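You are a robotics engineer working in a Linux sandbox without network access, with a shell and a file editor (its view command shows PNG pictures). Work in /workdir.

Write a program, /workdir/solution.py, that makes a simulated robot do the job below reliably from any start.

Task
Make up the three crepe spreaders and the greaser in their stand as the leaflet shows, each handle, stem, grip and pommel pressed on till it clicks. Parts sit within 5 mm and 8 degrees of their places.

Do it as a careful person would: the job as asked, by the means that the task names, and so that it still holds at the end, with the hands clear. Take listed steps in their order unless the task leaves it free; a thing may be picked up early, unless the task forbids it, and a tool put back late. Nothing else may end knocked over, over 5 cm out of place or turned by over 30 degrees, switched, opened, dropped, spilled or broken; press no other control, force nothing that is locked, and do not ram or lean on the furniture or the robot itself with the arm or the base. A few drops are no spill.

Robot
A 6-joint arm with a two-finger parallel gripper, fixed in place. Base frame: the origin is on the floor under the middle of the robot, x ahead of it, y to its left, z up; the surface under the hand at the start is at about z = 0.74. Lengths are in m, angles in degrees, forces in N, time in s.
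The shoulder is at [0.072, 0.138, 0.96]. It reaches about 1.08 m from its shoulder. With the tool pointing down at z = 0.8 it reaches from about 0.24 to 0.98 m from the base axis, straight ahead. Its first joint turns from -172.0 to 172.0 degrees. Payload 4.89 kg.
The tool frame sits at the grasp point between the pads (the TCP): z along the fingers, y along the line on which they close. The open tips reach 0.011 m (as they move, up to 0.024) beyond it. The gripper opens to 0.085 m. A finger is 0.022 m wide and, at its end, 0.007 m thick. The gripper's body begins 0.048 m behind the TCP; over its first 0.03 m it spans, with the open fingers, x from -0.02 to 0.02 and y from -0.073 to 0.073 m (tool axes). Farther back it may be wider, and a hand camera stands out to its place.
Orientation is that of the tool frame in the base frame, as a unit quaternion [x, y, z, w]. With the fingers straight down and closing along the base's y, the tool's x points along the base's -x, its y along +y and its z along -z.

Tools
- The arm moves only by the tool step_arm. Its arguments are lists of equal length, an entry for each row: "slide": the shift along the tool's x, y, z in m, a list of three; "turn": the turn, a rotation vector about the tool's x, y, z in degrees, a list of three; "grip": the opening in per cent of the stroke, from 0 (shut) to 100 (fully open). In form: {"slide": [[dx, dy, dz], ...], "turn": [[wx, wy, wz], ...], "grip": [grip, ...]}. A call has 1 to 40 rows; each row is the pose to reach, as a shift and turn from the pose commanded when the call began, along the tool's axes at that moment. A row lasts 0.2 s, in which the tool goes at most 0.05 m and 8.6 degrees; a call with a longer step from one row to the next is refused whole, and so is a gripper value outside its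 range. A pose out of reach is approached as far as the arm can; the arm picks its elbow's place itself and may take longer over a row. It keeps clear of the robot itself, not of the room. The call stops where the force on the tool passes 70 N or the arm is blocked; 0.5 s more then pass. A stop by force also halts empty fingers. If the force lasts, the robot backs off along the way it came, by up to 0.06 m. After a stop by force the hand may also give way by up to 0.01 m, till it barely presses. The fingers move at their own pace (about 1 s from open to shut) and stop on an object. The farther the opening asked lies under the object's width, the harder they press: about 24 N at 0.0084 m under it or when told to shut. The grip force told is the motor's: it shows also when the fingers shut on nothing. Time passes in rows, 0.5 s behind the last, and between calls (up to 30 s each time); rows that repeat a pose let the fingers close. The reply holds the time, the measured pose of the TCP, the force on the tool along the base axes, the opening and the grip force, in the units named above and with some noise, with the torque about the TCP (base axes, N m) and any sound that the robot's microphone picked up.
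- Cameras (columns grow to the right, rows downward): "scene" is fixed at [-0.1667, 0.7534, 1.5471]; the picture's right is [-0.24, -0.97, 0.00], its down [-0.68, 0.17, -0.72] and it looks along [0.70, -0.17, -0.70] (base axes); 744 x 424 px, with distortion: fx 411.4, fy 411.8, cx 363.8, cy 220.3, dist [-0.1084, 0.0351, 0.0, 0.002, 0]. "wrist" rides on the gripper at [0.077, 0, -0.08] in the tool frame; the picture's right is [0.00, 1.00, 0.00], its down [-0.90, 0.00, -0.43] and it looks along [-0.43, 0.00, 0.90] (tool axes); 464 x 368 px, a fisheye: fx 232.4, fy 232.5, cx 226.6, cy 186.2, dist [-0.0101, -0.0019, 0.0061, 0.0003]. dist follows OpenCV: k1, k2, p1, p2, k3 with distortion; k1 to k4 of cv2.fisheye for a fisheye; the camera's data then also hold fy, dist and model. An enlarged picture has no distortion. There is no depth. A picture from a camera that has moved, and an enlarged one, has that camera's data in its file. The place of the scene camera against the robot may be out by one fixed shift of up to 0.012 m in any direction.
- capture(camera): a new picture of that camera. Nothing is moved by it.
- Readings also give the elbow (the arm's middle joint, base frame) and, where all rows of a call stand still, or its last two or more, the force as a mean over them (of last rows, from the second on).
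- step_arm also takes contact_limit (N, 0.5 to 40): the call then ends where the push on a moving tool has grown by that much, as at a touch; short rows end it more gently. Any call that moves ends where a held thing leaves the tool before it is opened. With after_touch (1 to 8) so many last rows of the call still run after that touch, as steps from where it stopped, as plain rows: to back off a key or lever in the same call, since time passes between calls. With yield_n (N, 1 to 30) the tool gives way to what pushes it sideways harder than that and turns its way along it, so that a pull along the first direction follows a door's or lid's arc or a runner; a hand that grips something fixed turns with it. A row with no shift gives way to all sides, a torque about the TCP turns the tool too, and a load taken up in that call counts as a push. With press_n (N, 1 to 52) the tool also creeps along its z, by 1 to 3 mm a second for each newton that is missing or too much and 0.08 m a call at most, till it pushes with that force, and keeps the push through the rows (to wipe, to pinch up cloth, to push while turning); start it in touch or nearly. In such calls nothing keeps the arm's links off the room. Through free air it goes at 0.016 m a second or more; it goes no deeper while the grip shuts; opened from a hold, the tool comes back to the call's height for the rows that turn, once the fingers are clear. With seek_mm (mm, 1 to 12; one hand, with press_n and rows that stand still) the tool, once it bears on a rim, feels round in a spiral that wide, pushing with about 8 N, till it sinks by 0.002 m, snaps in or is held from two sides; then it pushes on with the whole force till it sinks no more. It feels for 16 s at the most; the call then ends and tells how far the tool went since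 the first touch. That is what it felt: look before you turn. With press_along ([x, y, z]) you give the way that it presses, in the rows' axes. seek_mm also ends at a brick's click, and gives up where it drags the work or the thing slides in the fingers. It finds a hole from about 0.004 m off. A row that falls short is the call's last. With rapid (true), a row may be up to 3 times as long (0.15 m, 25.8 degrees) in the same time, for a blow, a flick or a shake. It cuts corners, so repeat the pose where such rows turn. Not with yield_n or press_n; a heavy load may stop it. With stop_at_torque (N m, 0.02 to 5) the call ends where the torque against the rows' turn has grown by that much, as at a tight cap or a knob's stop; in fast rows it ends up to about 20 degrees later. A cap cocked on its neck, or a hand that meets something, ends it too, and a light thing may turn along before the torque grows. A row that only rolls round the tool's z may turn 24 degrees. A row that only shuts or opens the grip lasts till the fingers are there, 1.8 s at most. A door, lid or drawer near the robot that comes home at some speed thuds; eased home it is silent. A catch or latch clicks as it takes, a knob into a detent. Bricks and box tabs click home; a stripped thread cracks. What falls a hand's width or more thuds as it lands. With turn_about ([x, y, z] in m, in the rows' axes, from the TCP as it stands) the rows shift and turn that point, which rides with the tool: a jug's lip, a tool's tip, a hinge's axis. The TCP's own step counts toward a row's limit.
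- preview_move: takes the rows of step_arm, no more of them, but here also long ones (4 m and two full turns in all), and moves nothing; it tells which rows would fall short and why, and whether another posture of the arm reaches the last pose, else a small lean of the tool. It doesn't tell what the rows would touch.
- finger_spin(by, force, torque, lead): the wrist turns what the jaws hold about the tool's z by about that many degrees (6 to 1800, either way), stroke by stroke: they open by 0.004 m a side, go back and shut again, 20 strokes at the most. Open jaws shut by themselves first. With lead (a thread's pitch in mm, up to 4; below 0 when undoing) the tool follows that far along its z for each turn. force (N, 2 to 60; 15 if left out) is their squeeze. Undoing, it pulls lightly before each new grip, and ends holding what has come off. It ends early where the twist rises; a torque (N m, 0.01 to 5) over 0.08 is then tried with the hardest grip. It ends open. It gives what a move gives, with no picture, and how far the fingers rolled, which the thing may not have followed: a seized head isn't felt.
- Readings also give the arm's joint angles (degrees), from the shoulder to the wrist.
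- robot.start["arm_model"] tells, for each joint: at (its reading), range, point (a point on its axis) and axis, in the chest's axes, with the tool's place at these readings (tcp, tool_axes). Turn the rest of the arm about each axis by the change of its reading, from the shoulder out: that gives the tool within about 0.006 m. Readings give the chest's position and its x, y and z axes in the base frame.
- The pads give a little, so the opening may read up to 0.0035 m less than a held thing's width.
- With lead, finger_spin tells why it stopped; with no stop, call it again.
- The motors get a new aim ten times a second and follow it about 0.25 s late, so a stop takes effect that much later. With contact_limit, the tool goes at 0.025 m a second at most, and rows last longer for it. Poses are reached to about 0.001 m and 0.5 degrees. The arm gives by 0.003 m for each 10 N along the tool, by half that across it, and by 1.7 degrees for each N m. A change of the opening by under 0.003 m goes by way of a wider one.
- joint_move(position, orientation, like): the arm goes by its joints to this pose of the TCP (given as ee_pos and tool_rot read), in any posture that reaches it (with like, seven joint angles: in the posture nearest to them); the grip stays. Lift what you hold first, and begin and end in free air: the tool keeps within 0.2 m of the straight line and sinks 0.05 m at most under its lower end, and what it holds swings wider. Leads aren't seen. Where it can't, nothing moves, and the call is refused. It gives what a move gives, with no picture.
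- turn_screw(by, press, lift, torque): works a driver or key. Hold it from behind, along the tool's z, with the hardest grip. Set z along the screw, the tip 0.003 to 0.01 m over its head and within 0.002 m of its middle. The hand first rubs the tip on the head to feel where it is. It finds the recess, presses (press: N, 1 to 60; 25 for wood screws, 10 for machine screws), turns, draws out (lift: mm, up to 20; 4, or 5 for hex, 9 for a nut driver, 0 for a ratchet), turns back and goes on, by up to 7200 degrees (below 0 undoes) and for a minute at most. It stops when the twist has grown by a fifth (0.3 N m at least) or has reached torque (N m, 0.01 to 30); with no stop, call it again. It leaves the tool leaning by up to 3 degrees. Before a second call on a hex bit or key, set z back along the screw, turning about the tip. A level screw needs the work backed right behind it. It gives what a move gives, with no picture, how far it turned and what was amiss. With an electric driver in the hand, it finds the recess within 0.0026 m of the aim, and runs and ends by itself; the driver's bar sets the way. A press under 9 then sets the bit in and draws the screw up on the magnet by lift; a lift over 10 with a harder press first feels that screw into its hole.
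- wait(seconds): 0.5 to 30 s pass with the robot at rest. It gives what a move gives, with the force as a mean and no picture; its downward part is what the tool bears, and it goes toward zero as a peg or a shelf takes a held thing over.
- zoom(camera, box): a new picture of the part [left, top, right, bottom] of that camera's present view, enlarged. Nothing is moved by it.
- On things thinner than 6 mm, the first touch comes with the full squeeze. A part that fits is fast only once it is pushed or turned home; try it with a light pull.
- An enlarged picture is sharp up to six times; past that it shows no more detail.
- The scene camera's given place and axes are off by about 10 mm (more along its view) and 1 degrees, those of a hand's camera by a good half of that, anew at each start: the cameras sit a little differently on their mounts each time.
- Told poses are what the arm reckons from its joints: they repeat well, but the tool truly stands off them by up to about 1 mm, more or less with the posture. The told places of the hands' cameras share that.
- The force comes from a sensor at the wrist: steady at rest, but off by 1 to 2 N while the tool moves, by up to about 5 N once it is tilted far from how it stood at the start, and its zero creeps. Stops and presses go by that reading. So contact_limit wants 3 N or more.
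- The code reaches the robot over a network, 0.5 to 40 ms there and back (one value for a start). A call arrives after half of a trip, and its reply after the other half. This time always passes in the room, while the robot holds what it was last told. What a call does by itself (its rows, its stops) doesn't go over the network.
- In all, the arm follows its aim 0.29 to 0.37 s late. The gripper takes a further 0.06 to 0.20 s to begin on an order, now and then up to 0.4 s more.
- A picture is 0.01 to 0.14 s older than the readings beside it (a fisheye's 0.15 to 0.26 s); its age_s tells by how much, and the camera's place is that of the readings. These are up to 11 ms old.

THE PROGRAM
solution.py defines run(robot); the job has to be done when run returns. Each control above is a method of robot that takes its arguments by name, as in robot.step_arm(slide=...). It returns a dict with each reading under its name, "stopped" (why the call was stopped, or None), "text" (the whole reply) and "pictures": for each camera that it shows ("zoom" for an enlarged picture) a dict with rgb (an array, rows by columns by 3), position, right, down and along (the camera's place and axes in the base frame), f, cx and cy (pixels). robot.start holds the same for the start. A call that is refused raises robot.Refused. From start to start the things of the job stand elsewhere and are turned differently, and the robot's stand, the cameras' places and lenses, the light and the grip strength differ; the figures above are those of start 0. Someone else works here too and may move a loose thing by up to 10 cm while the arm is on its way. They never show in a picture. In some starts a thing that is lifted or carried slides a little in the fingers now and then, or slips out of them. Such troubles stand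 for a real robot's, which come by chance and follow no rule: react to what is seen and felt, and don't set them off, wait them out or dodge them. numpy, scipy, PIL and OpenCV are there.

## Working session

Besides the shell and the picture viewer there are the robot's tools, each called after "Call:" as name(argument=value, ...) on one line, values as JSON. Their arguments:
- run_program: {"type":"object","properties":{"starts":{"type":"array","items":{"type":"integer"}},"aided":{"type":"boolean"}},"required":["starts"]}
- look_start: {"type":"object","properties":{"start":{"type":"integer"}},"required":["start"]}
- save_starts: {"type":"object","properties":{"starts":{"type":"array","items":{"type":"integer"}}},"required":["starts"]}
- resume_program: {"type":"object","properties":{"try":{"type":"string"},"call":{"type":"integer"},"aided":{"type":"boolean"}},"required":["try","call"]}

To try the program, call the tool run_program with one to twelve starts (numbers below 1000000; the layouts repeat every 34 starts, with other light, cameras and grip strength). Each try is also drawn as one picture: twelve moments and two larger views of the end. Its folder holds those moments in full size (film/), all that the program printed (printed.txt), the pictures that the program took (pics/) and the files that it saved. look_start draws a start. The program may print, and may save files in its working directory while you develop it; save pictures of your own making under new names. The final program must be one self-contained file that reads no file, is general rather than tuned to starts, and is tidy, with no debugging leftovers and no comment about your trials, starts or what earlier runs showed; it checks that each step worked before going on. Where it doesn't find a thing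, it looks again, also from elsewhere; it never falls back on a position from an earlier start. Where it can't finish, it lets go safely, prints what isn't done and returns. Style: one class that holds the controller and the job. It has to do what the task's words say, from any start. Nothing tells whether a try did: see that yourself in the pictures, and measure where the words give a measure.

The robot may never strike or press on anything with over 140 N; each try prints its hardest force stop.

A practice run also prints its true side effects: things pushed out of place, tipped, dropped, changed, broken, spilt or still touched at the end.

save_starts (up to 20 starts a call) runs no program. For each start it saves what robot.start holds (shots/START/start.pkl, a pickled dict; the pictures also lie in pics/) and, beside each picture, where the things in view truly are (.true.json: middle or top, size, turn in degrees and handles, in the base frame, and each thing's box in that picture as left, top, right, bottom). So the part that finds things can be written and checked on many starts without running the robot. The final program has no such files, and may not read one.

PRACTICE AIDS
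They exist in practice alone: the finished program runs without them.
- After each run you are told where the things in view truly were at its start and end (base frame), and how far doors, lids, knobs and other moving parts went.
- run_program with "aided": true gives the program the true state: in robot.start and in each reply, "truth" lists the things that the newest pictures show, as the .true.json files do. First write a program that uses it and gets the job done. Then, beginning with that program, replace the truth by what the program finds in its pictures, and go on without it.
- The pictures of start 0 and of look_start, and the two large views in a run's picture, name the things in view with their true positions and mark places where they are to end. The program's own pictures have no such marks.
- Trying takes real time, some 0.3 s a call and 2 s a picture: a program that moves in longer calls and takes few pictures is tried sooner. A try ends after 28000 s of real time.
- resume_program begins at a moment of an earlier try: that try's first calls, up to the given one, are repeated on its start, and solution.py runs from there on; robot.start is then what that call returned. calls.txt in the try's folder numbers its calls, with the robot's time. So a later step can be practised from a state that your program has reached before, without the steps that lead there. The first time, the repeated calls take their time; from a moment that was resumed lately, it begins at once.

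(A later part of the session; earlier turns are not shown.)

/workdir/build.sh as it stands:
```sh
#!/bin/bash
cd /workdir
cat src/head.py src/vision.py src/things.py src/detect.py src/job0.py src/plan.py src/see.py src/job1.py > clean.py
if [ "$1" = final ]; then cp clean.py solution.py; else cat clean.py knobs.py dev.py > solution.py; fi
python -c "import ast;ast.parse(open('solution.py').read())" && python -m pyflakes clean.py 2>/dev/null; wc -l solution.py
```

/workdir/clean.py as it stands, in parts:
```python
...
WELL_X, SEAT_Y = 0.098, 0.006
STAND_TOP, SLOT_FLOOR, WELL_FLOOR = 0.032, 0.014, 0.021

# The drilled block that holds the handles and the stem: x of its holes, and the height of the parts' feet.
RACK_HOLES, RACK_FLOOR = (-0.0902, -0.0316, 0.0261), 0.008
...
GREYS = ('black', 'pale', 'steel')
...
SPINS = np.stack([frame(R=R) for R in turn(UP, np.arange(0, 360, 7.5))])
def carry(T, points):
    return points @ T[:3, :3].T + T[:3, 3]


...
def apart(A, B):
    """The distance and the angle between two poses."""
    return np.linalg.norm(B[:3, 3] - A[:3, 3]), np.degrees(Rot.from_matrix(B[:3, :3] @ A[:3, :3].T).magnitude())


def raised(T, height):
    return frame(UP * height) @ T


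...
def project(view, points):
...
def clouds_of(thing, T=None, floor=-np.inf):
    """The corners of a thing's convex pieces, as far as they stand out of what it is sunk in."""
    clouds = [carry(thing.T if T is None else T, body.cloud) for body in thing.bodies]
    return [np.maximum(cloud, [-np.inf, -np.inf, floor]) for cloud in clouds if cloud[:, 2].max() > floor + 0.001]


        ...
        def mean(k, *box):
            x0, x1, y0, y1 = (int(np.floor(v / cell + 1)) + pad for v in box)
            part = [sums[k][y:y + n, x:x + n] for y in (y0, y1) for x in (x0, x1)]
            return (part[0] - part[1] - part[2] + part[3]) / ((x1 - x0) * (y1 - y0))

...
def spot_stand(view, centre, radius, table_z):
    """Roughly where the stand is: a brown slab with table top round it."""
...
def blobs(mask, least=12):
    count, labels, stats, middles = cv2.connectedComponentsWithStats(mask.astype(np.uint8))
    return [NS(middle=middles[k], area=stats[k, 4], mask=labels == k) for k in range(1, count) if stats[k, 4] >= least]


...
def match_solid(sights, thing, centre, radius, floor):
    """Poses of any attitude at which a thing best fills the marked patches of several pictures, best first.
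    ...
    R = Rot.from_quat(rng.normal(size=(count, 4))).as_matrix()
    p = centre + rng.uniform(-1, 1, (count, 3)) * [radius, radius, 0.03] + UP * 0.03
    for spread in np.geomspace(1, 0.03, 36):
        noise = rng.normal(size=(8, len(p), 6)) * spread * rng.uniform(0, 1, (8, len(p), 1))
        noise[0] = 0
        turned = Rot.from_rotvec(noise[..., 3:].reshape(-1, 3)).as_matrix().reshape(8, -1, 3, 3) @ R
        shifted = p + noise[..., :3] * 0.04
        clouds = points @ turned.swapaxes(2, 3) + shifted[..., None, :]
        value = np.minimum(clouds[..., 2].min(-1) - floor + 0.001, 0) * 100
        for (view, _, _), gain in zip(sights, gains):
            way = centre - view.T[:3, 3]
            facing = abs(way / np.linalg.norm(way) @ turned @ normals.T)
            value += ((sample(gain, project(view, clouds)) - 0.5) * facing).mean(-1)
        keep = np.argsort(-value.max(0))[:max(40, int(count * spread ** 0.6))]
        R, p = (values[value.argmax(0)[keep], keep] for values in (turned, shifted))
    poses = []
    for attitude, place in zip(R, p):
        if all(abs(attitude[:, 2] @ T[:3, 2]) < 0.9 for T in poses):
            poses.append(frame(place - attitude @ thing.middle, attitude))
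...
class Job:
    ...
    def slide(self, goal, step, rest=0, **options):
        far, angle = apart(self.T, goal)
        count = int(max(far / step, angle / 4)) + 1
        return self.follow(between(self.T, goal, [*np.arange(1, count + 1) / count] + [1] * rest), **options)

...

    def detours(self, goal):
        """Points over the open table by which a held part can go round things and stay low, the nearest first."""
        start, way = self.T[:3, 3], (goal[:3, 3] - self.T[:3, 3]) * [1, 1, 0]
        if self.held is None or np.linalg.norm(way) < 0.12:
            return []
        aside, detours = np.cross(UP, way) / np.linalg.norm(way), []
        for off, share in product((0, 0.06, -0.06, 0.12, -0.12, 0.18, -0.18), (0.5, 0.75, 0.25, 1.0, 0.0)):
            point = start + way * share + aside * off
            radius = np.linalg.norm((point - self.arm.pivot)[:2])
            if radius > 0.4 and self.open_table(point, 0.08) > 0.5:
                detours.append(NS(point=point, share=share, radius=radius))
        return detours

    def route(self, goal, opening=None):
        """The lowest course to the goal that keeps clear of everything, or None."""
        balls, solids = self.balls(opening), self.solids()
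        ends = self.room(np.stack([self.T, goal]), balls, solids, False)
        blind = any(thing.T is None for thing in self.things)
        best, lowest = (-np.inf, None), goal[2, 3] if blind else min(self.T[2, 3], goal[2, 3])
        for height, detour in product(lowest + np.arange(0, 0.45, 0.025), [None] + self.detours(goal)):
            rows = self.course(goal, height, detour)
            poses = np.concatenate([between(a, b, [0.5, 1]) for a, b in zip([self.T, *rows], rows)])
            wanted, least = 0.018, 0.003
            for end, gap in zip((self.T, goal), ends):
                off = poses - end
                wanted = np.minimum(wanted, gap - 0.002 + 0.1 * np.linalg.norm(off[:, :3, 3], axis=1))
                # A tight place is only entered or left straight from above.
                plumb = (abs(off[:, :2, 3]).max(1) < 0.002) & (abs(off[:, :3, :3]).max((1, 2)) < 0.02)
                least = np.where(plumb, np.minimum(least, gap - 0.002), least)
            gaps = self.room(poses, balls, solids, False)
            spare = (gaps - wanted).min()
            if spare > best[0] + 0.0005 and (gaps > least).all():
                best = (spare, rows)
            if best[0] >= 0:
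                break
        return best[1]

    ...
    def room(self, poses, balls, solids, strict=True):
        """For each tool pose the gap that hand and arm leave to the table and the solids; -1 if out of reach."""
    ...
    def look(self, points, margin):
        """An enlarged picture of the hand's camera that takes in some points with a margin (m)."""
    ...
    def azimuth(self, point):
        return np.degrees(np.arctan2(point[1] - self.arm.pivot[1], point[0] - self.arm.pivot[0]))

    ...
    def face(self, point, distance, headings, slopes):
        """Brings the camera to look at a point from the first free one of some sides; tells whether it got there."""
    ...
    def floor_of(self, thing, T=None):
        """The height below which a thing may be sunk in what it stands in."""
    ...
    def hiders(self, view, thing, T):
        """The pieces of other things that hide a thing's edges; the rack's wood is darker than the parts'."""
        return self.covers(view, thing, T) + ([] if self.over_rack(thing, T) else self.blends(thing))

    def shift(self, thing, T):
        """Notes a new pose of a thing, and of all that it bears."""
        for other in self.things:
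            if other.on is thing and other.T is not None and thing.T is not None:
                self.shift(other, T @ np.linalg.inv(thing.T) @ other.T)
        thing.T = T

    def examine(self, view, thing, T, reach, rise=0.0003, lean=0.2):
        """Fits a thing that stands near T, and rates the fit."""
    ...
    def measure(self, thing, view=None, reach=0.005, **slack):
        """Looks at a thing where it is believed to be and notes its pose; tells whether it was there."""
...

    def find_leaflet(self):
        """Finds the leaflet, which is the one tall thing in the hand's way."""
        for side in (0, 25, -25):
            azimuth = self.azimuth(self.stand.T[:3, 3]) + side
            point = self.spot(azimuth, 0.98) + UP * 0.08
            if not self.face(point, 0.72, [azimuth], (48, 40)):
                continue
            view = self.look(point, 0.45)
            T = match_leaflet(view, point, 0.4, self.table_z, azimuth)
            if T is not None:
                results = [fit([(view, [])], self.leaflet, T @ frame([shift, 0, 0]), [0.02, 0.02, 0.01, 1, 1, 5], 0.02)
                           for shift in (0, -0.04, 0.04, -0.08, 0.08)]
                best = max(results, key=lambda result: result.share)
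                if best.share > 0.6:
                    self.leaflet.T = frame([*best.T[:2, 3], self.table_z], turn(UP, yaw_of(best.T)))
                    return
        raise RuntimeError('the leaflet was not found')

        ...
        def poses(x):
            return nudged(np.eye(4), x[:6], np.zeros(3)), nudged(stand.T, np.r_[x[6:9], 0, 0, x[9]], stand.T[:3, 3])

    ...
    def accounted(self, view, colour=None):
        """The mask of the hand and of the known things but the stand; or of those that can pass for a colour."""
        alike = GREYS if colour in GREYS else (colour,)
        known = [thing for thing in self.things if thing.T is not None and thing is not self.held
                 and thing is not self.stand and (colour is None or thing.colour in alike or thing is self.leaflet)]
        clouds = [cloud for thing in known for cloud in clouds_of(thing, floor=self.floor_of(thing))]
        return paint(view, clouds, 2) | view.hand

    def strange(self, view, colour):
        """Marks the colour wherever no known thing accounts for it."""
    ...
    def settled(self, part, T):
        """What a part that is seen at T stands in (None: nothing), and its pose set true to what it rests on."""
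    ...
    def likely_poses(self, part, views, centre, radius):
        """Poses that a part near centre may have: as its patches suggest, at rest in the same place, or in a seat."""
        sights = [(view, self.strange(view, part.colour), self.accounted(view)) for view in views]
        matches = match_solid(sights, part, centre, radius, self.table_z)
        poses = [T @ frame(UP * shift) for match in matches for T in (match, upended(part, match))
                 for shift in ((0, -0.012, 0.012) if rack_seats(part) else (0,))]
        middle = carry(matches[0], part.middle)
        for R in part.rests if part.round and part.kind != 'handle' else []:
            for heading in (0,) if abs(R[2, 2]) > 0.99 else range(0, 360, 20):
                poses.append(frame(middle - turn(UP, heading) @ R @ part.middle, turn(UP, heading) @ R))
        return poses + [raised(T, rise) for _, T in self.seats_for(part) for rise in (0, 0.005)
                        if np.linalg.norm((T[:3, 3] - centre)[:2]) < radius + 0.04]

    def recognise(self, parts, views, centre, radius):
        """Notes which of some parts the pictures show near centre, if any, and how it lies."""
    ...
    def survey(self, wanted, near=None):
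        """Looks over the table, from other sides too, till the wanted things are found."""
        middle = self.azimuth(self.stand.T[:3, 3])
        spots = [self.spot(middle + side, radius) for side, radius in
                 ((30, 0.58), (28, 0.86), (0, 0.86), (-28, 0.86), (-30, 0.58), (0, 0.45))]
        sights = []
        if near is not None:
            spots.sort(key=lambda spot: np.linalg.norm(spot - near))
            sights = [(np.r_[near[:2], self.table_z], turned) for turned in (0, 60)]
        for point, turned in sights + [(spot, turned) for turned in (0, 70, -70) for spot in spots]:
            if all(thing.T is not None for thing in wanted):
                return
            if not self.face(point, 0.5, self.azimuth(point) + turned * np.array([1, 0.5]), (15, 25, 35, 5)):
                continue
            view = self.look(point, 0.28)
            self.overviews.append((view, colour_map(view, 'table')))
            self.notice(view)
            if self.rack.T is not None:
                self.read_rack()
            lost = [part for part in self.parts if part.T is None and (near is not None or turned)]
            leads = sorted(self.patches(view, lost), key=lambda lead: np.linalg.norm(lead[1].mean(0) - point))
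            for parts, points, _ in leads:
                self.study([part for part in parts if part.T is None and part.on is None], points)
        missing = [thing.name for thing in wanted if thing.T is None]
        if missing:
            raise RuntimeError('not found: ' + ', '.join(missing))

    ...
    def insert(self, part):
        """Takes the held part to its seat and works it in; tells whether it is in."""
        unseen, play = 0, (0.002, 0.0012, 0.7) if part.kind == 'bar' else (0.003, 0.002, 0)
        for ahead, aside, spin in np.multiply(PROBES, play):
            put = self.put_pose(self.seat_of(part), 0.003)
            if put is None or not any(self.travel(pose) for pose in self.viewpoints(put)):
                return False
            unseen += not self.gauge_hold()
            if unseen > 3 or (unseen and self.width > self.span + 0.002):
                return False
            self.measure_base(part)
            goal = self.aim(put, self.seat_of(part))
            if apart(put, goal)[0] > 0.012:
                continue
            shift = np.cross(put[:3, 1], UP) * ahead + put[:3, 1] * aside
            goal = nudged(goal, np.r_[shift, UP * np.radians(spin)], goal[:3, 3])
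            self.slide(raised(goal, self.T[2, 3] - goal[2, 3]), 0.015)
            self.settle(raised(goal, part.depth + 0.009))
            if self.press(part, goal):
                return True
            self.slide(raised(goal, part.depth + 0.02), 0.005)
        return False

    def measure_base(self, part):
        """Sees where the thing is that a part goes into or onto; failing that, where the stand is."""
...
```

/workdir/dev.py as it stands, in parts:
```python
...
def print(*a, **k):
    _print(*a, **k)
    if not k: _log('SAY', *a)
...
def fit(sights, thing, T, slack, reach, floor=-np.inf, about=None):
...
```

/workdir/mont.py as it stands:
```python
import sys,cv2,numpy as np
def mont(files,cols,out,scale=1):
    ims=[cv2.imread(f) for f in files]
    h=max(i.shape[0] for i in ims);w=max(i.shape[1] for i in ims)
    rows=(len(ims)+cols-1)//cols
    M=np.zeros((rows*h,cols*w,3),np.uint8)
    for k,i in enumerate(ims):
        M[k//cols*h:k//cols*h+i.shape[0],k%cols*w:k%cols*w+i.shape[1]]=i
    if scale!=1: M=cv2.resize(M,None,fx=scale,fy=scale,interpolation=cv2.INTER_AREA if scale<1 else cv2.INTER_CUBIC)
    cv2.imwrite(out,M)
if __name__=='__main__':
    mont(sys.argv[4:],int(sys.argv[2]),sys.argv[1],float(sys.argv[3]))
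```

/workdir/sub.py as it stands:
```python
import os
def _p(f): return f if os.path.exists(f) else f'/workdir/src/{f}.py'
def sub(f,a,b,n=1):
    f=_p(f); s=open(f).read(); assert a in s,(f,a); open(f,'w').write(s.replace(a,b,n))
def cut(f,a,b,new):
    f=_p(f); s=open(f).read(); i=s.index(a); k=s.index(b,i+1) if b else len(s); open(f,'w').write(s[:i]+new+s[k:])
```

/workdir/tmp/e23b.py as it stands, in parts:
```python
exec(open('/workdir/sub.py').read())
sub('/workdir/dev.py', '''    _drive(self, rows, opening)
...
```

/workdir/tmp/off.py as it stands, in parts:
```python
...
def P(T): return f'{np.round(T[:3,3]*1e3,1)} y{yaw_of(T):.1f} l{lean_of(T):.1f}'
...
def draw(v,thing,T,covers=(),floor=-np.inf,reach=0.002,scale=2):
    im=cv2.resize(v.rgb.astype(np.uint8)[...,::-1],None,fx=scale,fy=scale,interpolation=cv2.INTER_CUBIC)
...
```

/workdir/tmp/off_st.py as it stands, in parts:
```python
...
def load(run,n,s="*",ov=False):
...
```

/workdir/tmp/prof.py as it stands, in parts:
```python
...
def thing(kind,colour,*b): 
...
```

View /workdir/runs/027_start59/film.png

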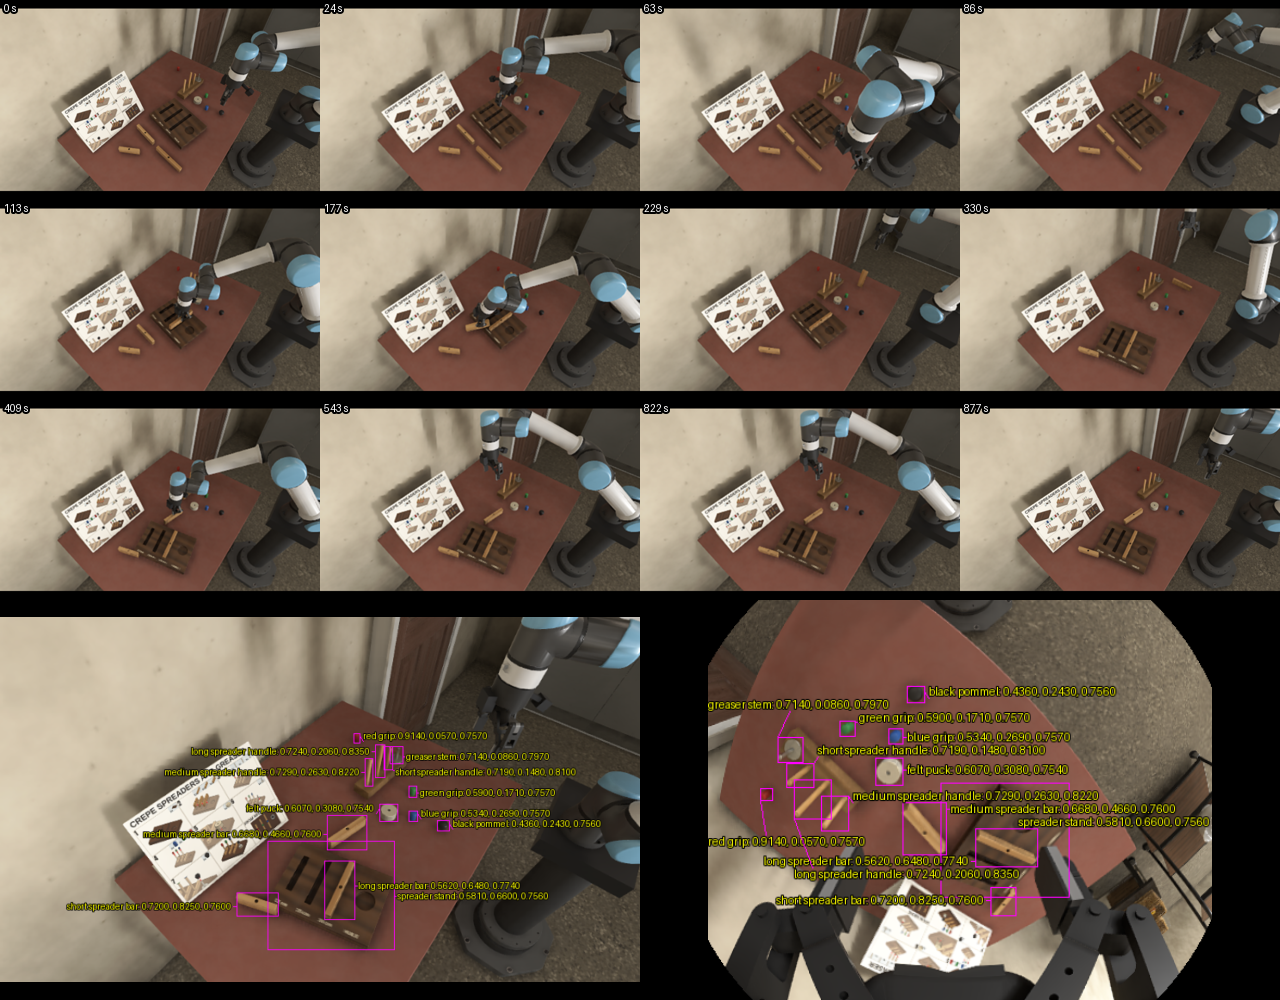

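```bash
cd /workdir && grep -v "^          \|  v[0-9]* fit\|survey  cpu" runs/027_start20/log.txt | awk '/choose_move greaser stem/{f=1} f' | head -n 60 | cut -c1-190; echo; echo "measure_base False per run:"; grep -c "measure_base.*False" runs/0{19,20,21,22,24,26,27}_*/log.txt | grep -v ":0"; grep -h "measure_base" runs/0{19,20,21,22,24,26,27}_*/log.txt | wc -l; echo moved; grep -h "TRUTH MOVED" runs/0*/log.txt | sed 's/.*MOVED //; s/ \[.*//' | sort | uniq -c
```

```text
[870s c471] choose_move greaser stem cost 0.6 w0.012 pick [767.8 306.5 835.8] y-168.5 l179.9 dare 0.0  cpu0.1
[880s c477] pick greaser stem True cpu0.2
[880s c478] gauge_hold True hold [-1.29 -0.46 76.23] axis [ -0.19   0.18 -57.3 ] cpu0.0
[885s c480] gauge_hold True hold [-4.58 -0.32 77.55] axis [  8.68  -0.13 -56.64] cpu0.2
[885s c481] measure_base greaser stem True cpu0.0
[894s c487]     [612.8 552.5 863.3] y179.1 l171.4 F [0.7, 1.7, 0.2] w 0.0116 stopped in row 12: the force on the tool changed by as much as was ask 
[896s c488]     [613.3 552.4 863.2] y179.1 l171.4 F [0.7, 1.4, -0.1] w 0.0116 stopped in row 6: the force on the tool changed by as much as was aske 
[898s c490] TRUTH SLID greaser stem [-149.48   21.49   51.75]
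[898s c490]     [613.2 552.2 871.9] y179.2 l170.8 F [-0.5, 1.7, -1.3] w 0.0 DEV DROP 
[898s c490] forget greaser stem  cpu0.0
[898s c490] SAY Looking again: the greaser stem slipped out of the fingers.
[907s c491] TRUTH LET GO greaser stem [727. 592. 758.] [52. 52. 74.]
[926s c499] STUDY v145 greaser stem none cpu6.5
[939s c501] read_rack  cpu0.0
[975s c513] STUDY v150 greaser stem none cpu8.6
[1025s c526] STUDY v156 greaser stem none cpu9.1
[1061s c533] STUDY v162 greaser stem none cpu5.0
[1107s c546] STUDY v165 greaser stem none cpu12.7
[1161s c559] STUDY v171 greaser stem none cpu13.8
[1216s c572] STUDY v177 greaser stem none cpu10.5
[1216s c572] STUDY v183 greaser stem none cpu0.0
[1238s c576] read_rack  cpu0.0
[1271s c588] STUDY v185 greaser stem none cpu8.7
[1307s c595] STUDY v191 greaser stem none cpu4.8
[1352s c608] STUDY v194 greaser stem none cpu10.7
[1405s c621] STUDY v200 greaser stem none cpu13.1
[1460s c634] STUDY v206 greaser stem none cpu10.6
[1480s c637] STUDY v212 greaser stem none cpu0.1
[1484s c639] read_rack  cpu0.0
[1505s c645] STUDY v214 greaser stem none cpu4.9
[1551s c658] STUDY v217 greaser stem none cpu11.3
[1604s c671] STUDY v223 greaser stem none cpu13.8
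[1659s c684] STUDY v229 greaser stem none cpu14.1
[1714s c697] STUDY v235 greaser stem none cpu10.2
[1766s c710] STUDY v241 greaser stem none cpu10.6
[1785s c711] SAY DEV patience
[1785s c711] SAY real 1875 cpu 228 views 246

measure_base False per run:
runs/022_start114/log.txt:1
runs/027_start59/log.txt:4
548
moved
      6 black pommel
     52 blue grip
     18 felt puck
      5 greaser stem
     12 green grip
     46 long bar
     66 long handle
     33 medium bar
     15 medium handle
      5 red grip
     35 short bar
     40 short handle
     19 stand
```

View /workdir/runs/027_start20/film.png

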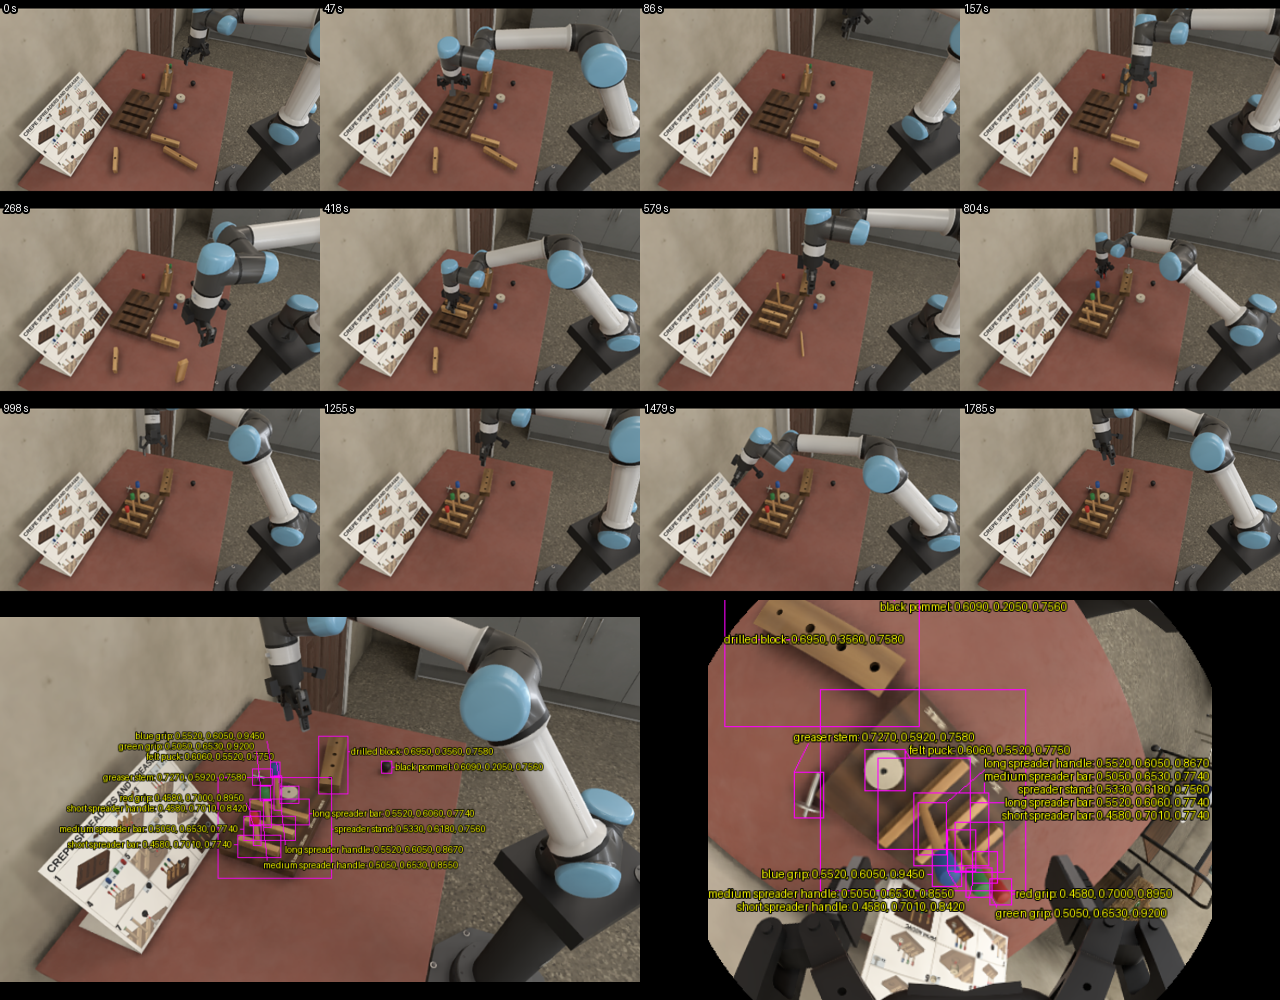

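```bash
cd /workdir && grep "TRUTH MOVED stand" runs/0*/log.txt | cut -c1-140; python mont.py tmp/m.png 6 0.5 runs/027_start20/v/{145,146,147,148,149,150,151,152,153,154,155,156,157,158,159,160,161,162}.jpg; python - <<'EOF'
import pickle,glob,numpy as np
for f in sorted(glob.glob('/workdir/runs/027_start20/v/study*.pk'))[-19:]:
    d=pickle.load(open(f,'rb')); print(f[-11:],d['parts'],d['views'],np.round(d['points'].mean(0),3),np.round(np.ptp(d['points'],axis=0),3))
EOF
```

```text
runs/018_start69/log.txt:[643s c311] TRUTH MOVED stand [624. 516. 756.] [502. 481. 756.]
runs/018_start69/log.txt:[645s c312] TRUTH MOVED stand [502. 481. 756.] [467. 489. 756.]
runs/018_start69/log.txt:[669s c326] TRUTH MOVED stand [464. 492. 756.] [407. 512. 756.]
runs/018_start69/log.txt:[674s c327] TRUTH MOVED stand [407. 512. 756.] [402. 497. 756.]
runs/018_start69/log.txt:[677s c329] TRUTH MOVED stand [402. 496. 756.] [388. 483. 756.]
runs/018_start69/log.txt:[678s c331] TRUTH MOVED stand [388. 483. 756.] [372. 473. 756.]
runs/018_start69/log.txt:[691s c336] TRUTH MOVED stand [372. 473. 756.] [372. 469. 756.]
runs/018_start69/log.txt:[788s c374] TRUTH MOVED stand [372. 469. 756.] [371. 456. 756.]
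runs/018_start69/log.txt:[791s c375] TRUTH MOVED stand [371. 456. 756.] [369. 441. 756.]
runs/018_start69/log.txt:[795s c379] TRUTH MOVED stand [369. 441. 756.] [373. 439. 756.]
runs/018_start69/log.txt:[804s c380] TRUTH MOVED stand [373. 439. 756.] [405. 470. 756.]
runs/018_start69/log.txt:[808s c381] TRUTH MOVED stand [405. 470. 756.] [412. 471. 756.]
runs/018_start69/log.txt:[810s c382] TRUTH MOVED stand [412. 471. 756.] [418. 473. 756.]
runs/018_start69/log.txt:[836s c393] TRUTH MOVED stand [418. 473. 756.] [443. 441. 756.]
runs/018_start69/log.txt:[879s c412] TRUTH MOVED stand [443. 441. 756.] [410. 497. 756.]
runs/018_start69/log.txt:[897s c419] TRUTH MOVED stand [410. 497. 756.] [412. 475. 756.]
runs/018_start69/log.txt:[904s c420] TRUTH MOVED stand [412. 475. 756.] [455. 430. 756.]
runs/027_start59/log.txt:[275s c124] TRUTH MOVED stand [625. 482. 756.] [582. 636. 756.]
runs/027_start59/log.txt:[278s c128] TRUTH MOVED stand [582. 636. 756.] [581. 657. 756.]
study150.pk ['greaser stem'] [150, 151, 152, 153, 154, 155] [0.532 0.479 0.758] [0.036 0.036 0.   ]
study156.pk ['greaser stem'] [156, 157, 158, 159, 160, 161] [0.483 0.528 0.758] [0.021 0.022 0.   ]
study162.pk ['greaser stem'] [162, 163, 164] [0.724 0.595 0.758] [0.089 0.084 0.   ]
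study165.pk ['greaser stem'] [165, 166, 167, 168, 169, 170] [0.469 0.544 0.758] [0.02  0.022 0.   ]
study171.pk ['greaser stem'] [171, 172, 173, 174, 175, 176] [0.429 0.585 0.758] [0.036 0.039 0.   ]
study177.pk ['greaser stem'] [177, 178, 179, 180, 181, 182] [0.38  0.635 0.758] [0.035 0.04  0.   ]
study183.pk ['greaser stem'] [] [1.15  0.537 0.758] [0.113 0.087 0.   ]
study185.pk ['greaser stem'] [185, 186, 187, 188, 189, 190] [0.527 0.48  0.758] [0.039 0.044 0.   ]
study191.pk ['greaser stem'] [191, 192, 193] [0.729 0.592 0.758] [0.06  0.077 0.   ]
study194.pk ['greaser stem'] [194, 195, 196, 197, 198, 199] [0.471 0.535 0.758] [0.038 0.044 0.   ]
study200.pk ['greaser stem'] [200, 201, 202, 203, 204, 205] [0.418 0.596 0.758] [0.049 0.065 0.   ]
study206.pk ['greaser stem'] [206, 207, 208, 209, 210, 211] [0.375 0.635 0.758] [0.038 0.042 0.   ]
study212.pk ['greaser stem'] [212] [0.696 0.96  0.758] [0.028 0.057 0.   ]
study214.pk ['greaser stem'] [214, 215, 216] [0.725 0.593 0.758] [0.091 0.079 0.   ]
study217.pk ['greaser stem'] [217, 218, 219, 220, 221, 222] [0.469 0.54  0.758] [0.021 0.02  0.   ]
study223.pk ['greaser stem'] [223, 224, 225, 226, 227, 228] [0.436 0.573 0.758] [0.023 0.022 0.   ]
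study229.pk ['greaser stem'] [229, 230, 231, 232, 233, 234] [0.421 0.589 0.758] [0.02  0.021 0.   ]
study235.pk ['greaser stem'] [235, 236, 237, 238, 239, 240] [0.483 0.523 0.758] [0.024 0.022 0.   ]
study241.pk ['greaser stem'] [241, 242, 243, 244, 245, 246] [0.386 0.622 0.758] [0.022 0.022 0.   ]
```

View /workdir/tmp/m.png

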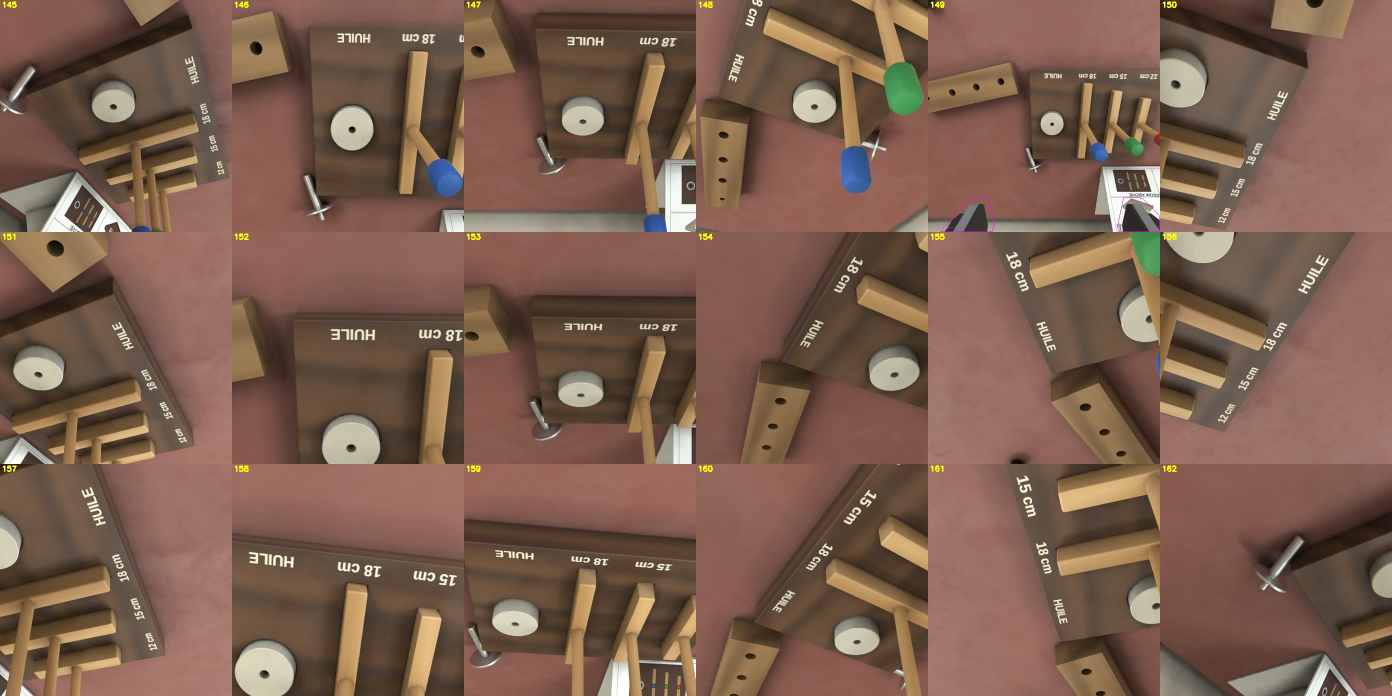

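```bash
cd /workdir && cat > tmp/st.py <<'EOF'
exec(open('/workdir/tmp/off.py').read())
def restudy(run,s,n,verbose=True):
    d=pickle.load(open(glob.glob(f'/workdir/runs/{run:03d}_start{s}/v/study{n:03d}.pk')[0],'rb'))
    if len(d['views'])<3: return None
    views=[]
    for k in d['views']:
        j,v=load(run,k,s); views.append(v)
    parts=[j.by[p] for p in d['parts']]
    pts=d['points']
    if verbose:
        ex=j.examine
        def ex2(view,thing,T,*a,**k):
            r=ex(view,thing,T,*a,**k); print(f'   {P(T)} mid {carry(T,thing.middle)*1e3} share {r.share:.2f}/{r.count} fill {r.fill:.2f} shown {r.shown:.2f}'); return r
        if verbose>1: j.examine=ex2
    j.recognise(parts,views,pts.mean(0),np.ptp(pts[:,:2],axis=0).max()/2)
    return j,views,parts,pts
if __name__=='__main__':
    ims=[]
    for n in (162,191,214):
        j,views,parts,pts=restudy(27,20,n,1)
        p=parts[0]; print(n,p.T)
        sights=[(view, j.strange(view, p.colour), j.accounted(view)) for view in views]
        ms=match_solid(sights,p,pts.mean(0),np.ptp(pts[:,:2],axis=0).max()/2,j.table_z)
        for T in ms:
            _,T=j.settled(p,T)
            r=fit([(view, j.hiders(view, p, T)) for view in views], p, T, [0.005]*3+[15]*3, 0.004, j.floor_of(p,T))
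            looks=[j.examine(v,p,j.settled(p,r.T)[1],0.0015) for v in views]
            print('  ',P(T),'->',P(r.T),carry(r.T,p.middle)*1e3,f'{r.share:.2f}',[(round(l.share,2),l.count,round(l.fill,2)) for l in looks])
        row=[]
        for v,s in zip(views,sights):
            row+= [cv2.resize(draw(v,p,ms[0],scale=1),(220,220)),cv2.resize(cv2.cvtColor((s[1]*255).astype(np.uint8),8),(220,220))]
        ims.append(np.hstack(row))
    cv2.imwrite('/workdir/tmp/m.png',np.vstack(ims))
EOF
python tmp/st.py
```

```text
162 None
   [821.4 778.9 817.8] y92.2 l64.3 -> [822.5 778.7 817.6] y92.1 l63.9 [822.97 745.47 833.83] 0.08 [(0.19, 43, 0.44), (0.0, 56, 0.0), (0.0, 0, 0.0)]
   [833.5 686.2 850. ] y51.1 l46.0 -> [833.2 685.8 849.4] y50.0 l46.3 [817.98 663.74 874.93] 0.10 [(0.0, 65, 0.27), (0.0, 42, 0.0), (0.24, 66, 0.44)]
   [821.2 675.8 883.8] y114.0 l163.7 -> [825.5 676.5 883.5] y113.6 l161.4 [817.7 685.3 848.4] 0.02 [(0.05, 78, 0.37), (0.0, 63, 0.03), (0.0, 66, 0.16)]
191 None
   [814.3 770.4 815.2] y92.9 l61.9 -> [814.3 770.4 815.2] y92.9 l61.9 [815.93 737.85 832.64] 0.00 [(0.0, 48, 0.48), (0.0, 66, 0.0), (0.0, 0, 0.0)]
   [903.7 664.5 851.7] y-39.1 l164.9 -> [904.9 662.1 852.7] y-40.5 l167.1 [911.54 657.16 816.59] 0.10 [(0.0, 0, 0.0), (0.0, 60, 0.15), (0.15, 47, 0.58)]
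   [829.7 687.3 852.8] y58.0 l46.3 -> [829.9 686.1 852.7] y58.4 l46.4 [815.13 663.72 878.21] 0.12 [(0.0, 52, 0.51), (0.0, 40, 0.0), (0.27, 63, 0.39)]
214 None
   [819.8 780.8 811.3] y83.9 l64.7 -> [822.7 782.8 816.4] y86.1 l71.2 [817.02 748.27 828.33] 0.05 [(0.12, 43, 0.47), (0.0, 52, 0.0), (0.0, 0, 0.0)]
   [918.9 657.1 812.4] y5.3 l106.8 -> [919.1 655.7 810.2] y4.7 l104.3 [954.65 660.12 801.13] 0.00 [(0.0, 0, 0.0), (0.0, 59, 0.03), (0.0, 41, 0.51)]
   [826.7 713.9 862.3] y139.7 l145.9 -> [833.  713.6 858.5] y141.0 l139.2 [812.52 726.47 830.53] 0.07 [(0.12, 67, 0.48), (0.0, 70, 0.01), (0.0, 0, 0.0)]
```

View /workdir/tmp/m.png

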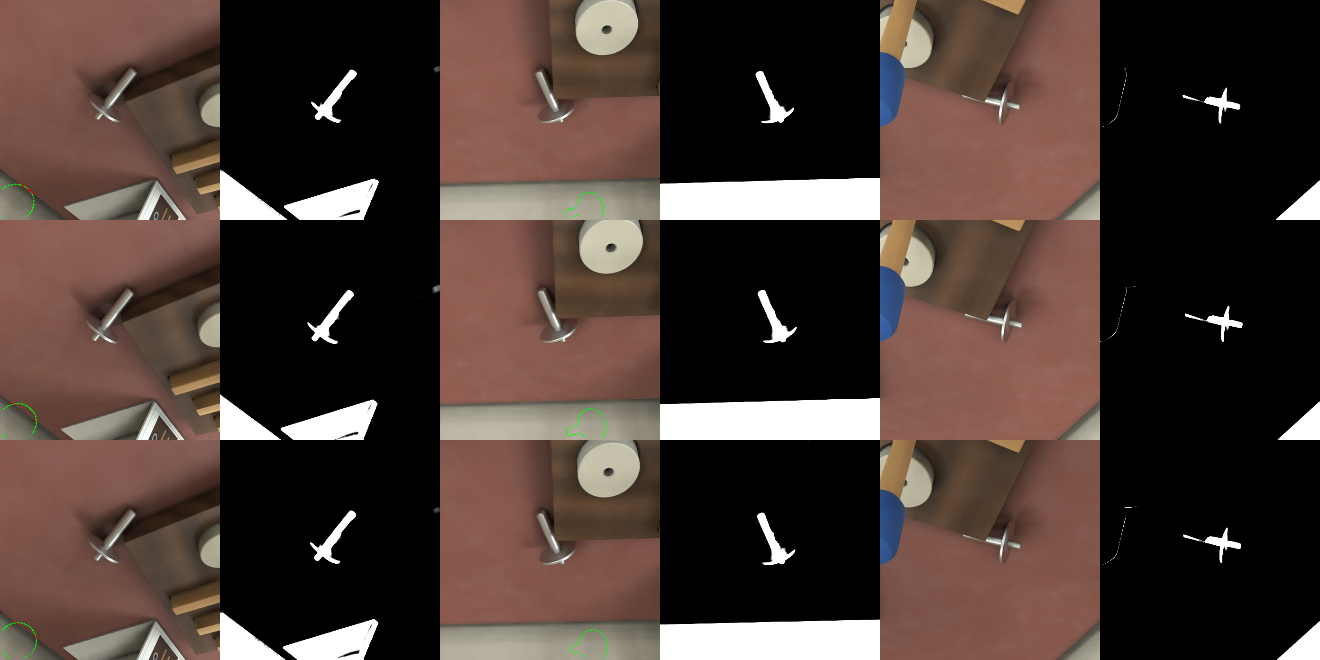

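```bash
cd /workdir && rm -rf src_v23 && cp -r src src_v23 && grep -n -B8 -A6 "measure_base.*False" runs/022_start114/log.txt | cut -c1-170; cat > tmp/e24.py <<'EOF'
exec(open('/workdir/sub.py').read())
sub('head', '''STAND_TOP, SLOT_FLOOR, WELL_FLOOR = 0.032, 0.014, 0.021
''', '''STAND_TOP, SLOT_FLOOR, WELL_FLOOR = 0.032, 0.014, 0.021
LETTERING = np.array([[x, y, STAND_TOP] for x in (-0.14, 0.13) for y in (-0.106, -0.088)])
''')
sub('see', '''        clouds = [cloud for thing in known for cloud in clouds_of(thing, floor=self.floor_of(thing))]
''', '''        clouds = [cloud for thing in known for cloud in clouds_of(thing, floor=self.floor_of(thing))]
        if colour is None or colour in GREYS:
            clouds.append(carry(self.stand.T, LETTERING))
''')
sub('see', '''        sights = [(view, self.strange(view, part.colour), self.accounted(view)) for view in views]
        matches''', '''        sights = []
        for view in views:
            patches, hidden = self.strange(view, part.colour), self.accounted(view)
            # What is far too large for the part is the room behind it.
            largest = (3 * part.size * view.f / np.linalg.norm(centre - view.T[:3, 3])) ** 2
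            for blob in blobs(patches > 0.5, largest):
                patches[blob.mask], hidden[blob.mask] = 0, 1
            sights.append((view, patches, hidden))
        matches''')
sub('detect', '''        value = np.minimum(clouds[..., 2].min(-1) - floor + 0.001, 0) * 100
''', '''        value = np.minimum(clouds[..., 2].min(-1) - floor + 0.001, 0) * 100
        value -= np.maximum(np.linalg.norm((shifted - centre)[..., :2], axis=-1) - radius - 0.07, 0) * 10
''')
sub('job0', '''        blind = any(thing.T is None for thing in self.things)
''', '''        blind, sag = any(thing.T is None for thing in self.things), max(self.sag(self.T), self.sag(goal))
''')
sub('job0', '''            wanted, least = 0.018, 0.003
''', '''            wanted, least, across = 0.018, 0.003, True
''')
sub('job0', '''                least = np.where(plumb, np.minimum(least, gap - 0.002), least)
            gaps = self.room(poses, balls, solids, False)
''', '''                least, across = np.where(plumb, np.minimum(least, gap - 0.002), least), across & ~plumb
            gaps = self.room(poses, balls, solids, False)
            if sag > 0:
                gaps[across] = np.minimum(gaps[across], self.room(raised(poses[across], -sag), balls, solids, False))
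''')
sub('job0', '''    def detours(self, goal):''', '''    def sag(self, T):
        """The extra room that a part needs under it at a tool pose, because it could slide a long way down."""
        return 0.0 if self.held is None else carry(T @ self.hold, self.held.cloud)[:, 2].max() - T[2, 3] - 0.018

    def detours(self, goal):''')
sub('see', '''    def find_leaflet(self):''', '''    def track_stand(self):
        """Looks for the stand from farther off, in case it has been moved with all that it bears."""
        before, centre = self.stand.T, self.stand.T[:3, 3]
        self.slide(raised(self.T, self.table_z + 0.3 - self.T[2, 3]), 0.02)
        for turned in (0, 60, -60):
            if not self.face(centre, 0.55, [self.azimuth(centre) + turned], (15, 25, 35)):
                continue
            view, guesses = self.look(centre, 0.3), [before]
            rough = spot_stand(view, centre, 0.15, self.table_z)
            if rough is not None:
                guesses.append(min(rough @ SPINS[[0, 24]], key=lambda T: apart(before, T)[1]))
            for T in guesses:
                self.shift(self.stand, T)
                if self.measure(self.stand, view, 0.008):
                    return
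            self.shift(self.stand, before)

    def find_leaflet(self):''')
sub('job1', '''            self.measure_base(part)
            goal = self.aim''', '''            if not self.measure_base(part) and not tracked:
                tracked = True
                self.track_stand()
                continue
            goal = self.aim''')
sub('job1', '''        unseen, play = 0, (0.002, 0.0012, 0.7) if part.kind == 'bar' else (0.003, 0.002, 0)
''', '''        unseen, tracked = 0, False
        play = (0.002, 0.0012, 0.7) if part.kind == 'bar' else (0.003, 0.002, 0)
''')
EOF
python tmp/e24.py && ./build.sh && python tmp/st.py | grep -v "^   "; awk 'length>120' clean.py
```

```text
913-[842s c377]   v134 fit stand 0.97/62 [514.7 432.8 739.8] y36.1 l0.4 d[-0.53 -0.32  0.13] a0.1 err[ 0.59 -0.21 -0.22]
914-          v134 stand share 0.97/62 fill 0.00 shown 0.00 hole 0.00 good False up [ 0.01 -0.    1.  ]
915-[842s c377]   v134 fit stand 0.97/62 [514.7 432.8 739.8] y36.1 l0.4 d[-0.53 -0.33  0.13] a0.1 err[ 0.59 -0.22 -0.23]
916-          v134 stand share 0.97/62 fill 0.00 shown 0.00 hole 0.00 good False up [ 0.01 -0.    1.  ]
917-[842s c378]   v135 fit stand 0.97/72 [514.6 432.7 739.6] y36.3 l0.2 d[-0.54 -0.44 -0.03] a0.2 err[ 0.57 -0.33 -0.39]
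918-          v135 stand share 0.97/72 fill 0.00 shown 0.00 hole 0.00 good False up [ 0. -0.  1.]
919-[842s c378]   v135 fit stand 0.99/72 [514.6 432.7 739.6] y36.3 l0.2 d[-0.54 -0.46 -0.04] a0.2 err[ 0.58 -0.36 -0.39]
920-          v135 stand share 0.99/72 fill 0.00 shown 0.00 hole 0.00 good False up [ 0. -0.  1.]
921:[842s c378] measure_base felt puck False cpu0.1
922-[852s c384]     [591.3 495.3 797.5] y-98.8 l178.1 F [0.4, 0.4, 0.8] w 0.041 stopped in row 15: the force on the tool changed by as much as was ask 
923-[852s c384] press felt puck True off [ 0.31 -0.47  2.19] cpu0.0
924-[852s c384] insert felt puck True cpu0.2
925-[855s c386] TRUTH LET GO felt puck [591. 496. 775.] [55. 55. 28.]
926-[855s c386] survey  cpu0.0
927-[855s c387]   v136 fit felt puck 1.00/139 [591.  496.  761.7] y36.1 l0.1 d[0.32 0.26 0.69] a0.1 err[ 0.04 -0.01  0.74]
2129 solution.py
162 None
191 [[-0.14 -0.91 -0.38  0.74]
 [-0.32  0.41 -0.86  0.62]
 [ 0.94  0.   -0.35  0.77]
 [ 0.    0.    0.    1.  ]]
214 None
```

```bash
cd /workdir && cat > tmp/st2.py <<'EOF'
__name__='x'
exec(open('/workdir/tmp/st.py').read())
ims=[]
for n in (162,191,214):
    j,views,parts,pts=restudy(27,20,n,1)
    p=parts[0]; print(n,p.T is not None and (P(p.T),carry(p.T,p.middle)*1e3)); p.T=None
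    poses=j.likely_poses(p,views,pts.mean(0),np.ptp(pts[:,:2],axis=0).max()/2)
    res=[]
    for k,T in enumerate(poses):
        _,T=j.settled(p,T)
        r=fit([(view, j.hiders(view, p, T)) for view in views], p, T, [0.005]*3+[15]*3, 0.004, j.floor_of(p,T))
        T2=j.settled(p,r.T)[1]
        looks=[j.examine(v,p,T2,0.0015) for v in views]
        sh,fi=np.average([(l.share,l.fill) for l in looks],0,[l.count*(l.shown>0)+1e-6 for l in looks])
        res.append((sh+fi,k,T,T2,looks,sh,fi))
    print('  first',P(poses[0]),carry(poses[0],p.middle)*1e3)
    res.sort(key=lambda r:-r[0])
    for v,k,T,T2,looks,sh,fi in res[:3]: print('  ',k,P(T2),carry(T2,p.middle)*1e3,f'{sh:.2f} {fi:.2f}',[(round(l.share,2),l.count,round(l.fill,2)) for l in looks])
    row=[]
    for T in (poses[0],res[0][3]):
      for v in views:
        im=draw(v,p,T,scale=2); c=(project(v,carry(T,p.middle))*2).astype(int); im=cv2.getRectSubPix(im,(400,400),tuple(map(float,c))); row.append(cv2.resize(im,(230,230)))
    ims.append(np.hstack(row))
cv2.imwrite('/workdir/tmp/m.png',np.vstack(ims))
EOF
python tmp/st2.py
```

```text
162 False
  first [831.4 657.7 886.4] y-39.0 l102.1 [802.15 679.04 878.67]
   43 [831.1 658.3 892.9] y142.1 l110.0 [803.61 679.62 880.19] 0.13 0.50 [(0.19, 67, 0.58), (0.0, 31, 0.0), (0.11, 44, 0.74)]
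   1 [841.8 652.  889.8] y144.9 l101.8 [812.18 672.8  882.23] 0.09 0.46 [(0.1, 70, 0.37), (0.0, 23, 0.0), (0.12, 48, 0.8)]
   0 [832.2 659.2 887.7] y146.4 l103.9 [802.32 679.13 878.82] 0.06 0.48 [(0.08, 75, 0.6), (0.0, 37, 0.0), (0.07, 45, 0.68)]
191 ('[741.  623.3 770.9] y-114.1 l110.4', array([726.88, 591.63, 757.95]))
  first [739.9 622.  770.8] y-27.0 l104.8 [725.88 589.05 761.4 ]
   49 [741.  623.3 770.9] y-114.1 l110.4 [726.88 591.63 757.95] 0.52 0.61 [(0.57, 127, 0.65), (0.66, 92, 0.61), (0.28, 86, 0.54)]
   48 [741.3 623.2 771. ] y-114.4 l110.5 [726.97 591.66 758.  ] 0.51 0.61 [(0.57, 127, 0.65), (0.66, 92, 0.61), (0.27, 84, 0.54)]
   0 [741.2 623.2 771. ] y-114.4 l110.5 [726.93 591.67 758.  ] 0.51 0.61 [(0.57, 127, 0.65), (0.66, 92, 0.61), (0.28, 86, 0.54)]
214 False
  first [832.1 656.9 884.7] y31.1 l101.4 [802.95 678.46 877.4 ]
   12 [805.6 689.3 890.6] y-68.1 l96.5 [819.29 655.16 886.42] 0.15 0.64 [(0.22, 54, 0.72), (0.0, 11, 0.0), (0.1, 49, 0.69)]
   1 [839.4 652.5 892.5] y143.4 l109.9 [811.5  673.27 879.87] 0.12 0.50 [(0.17, 63, 0.48), (0.0, 25, 0.0), (0.1, 51, 0.76)]
   43 [830.5 654.8 888.7] y137.7 l108.1 [804.5  678.49 877.14] 0.07 0.50 [(0.11, 66, 0.64), (0.0, 34, 0.0), (0.09, 47, 0.64)]
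```

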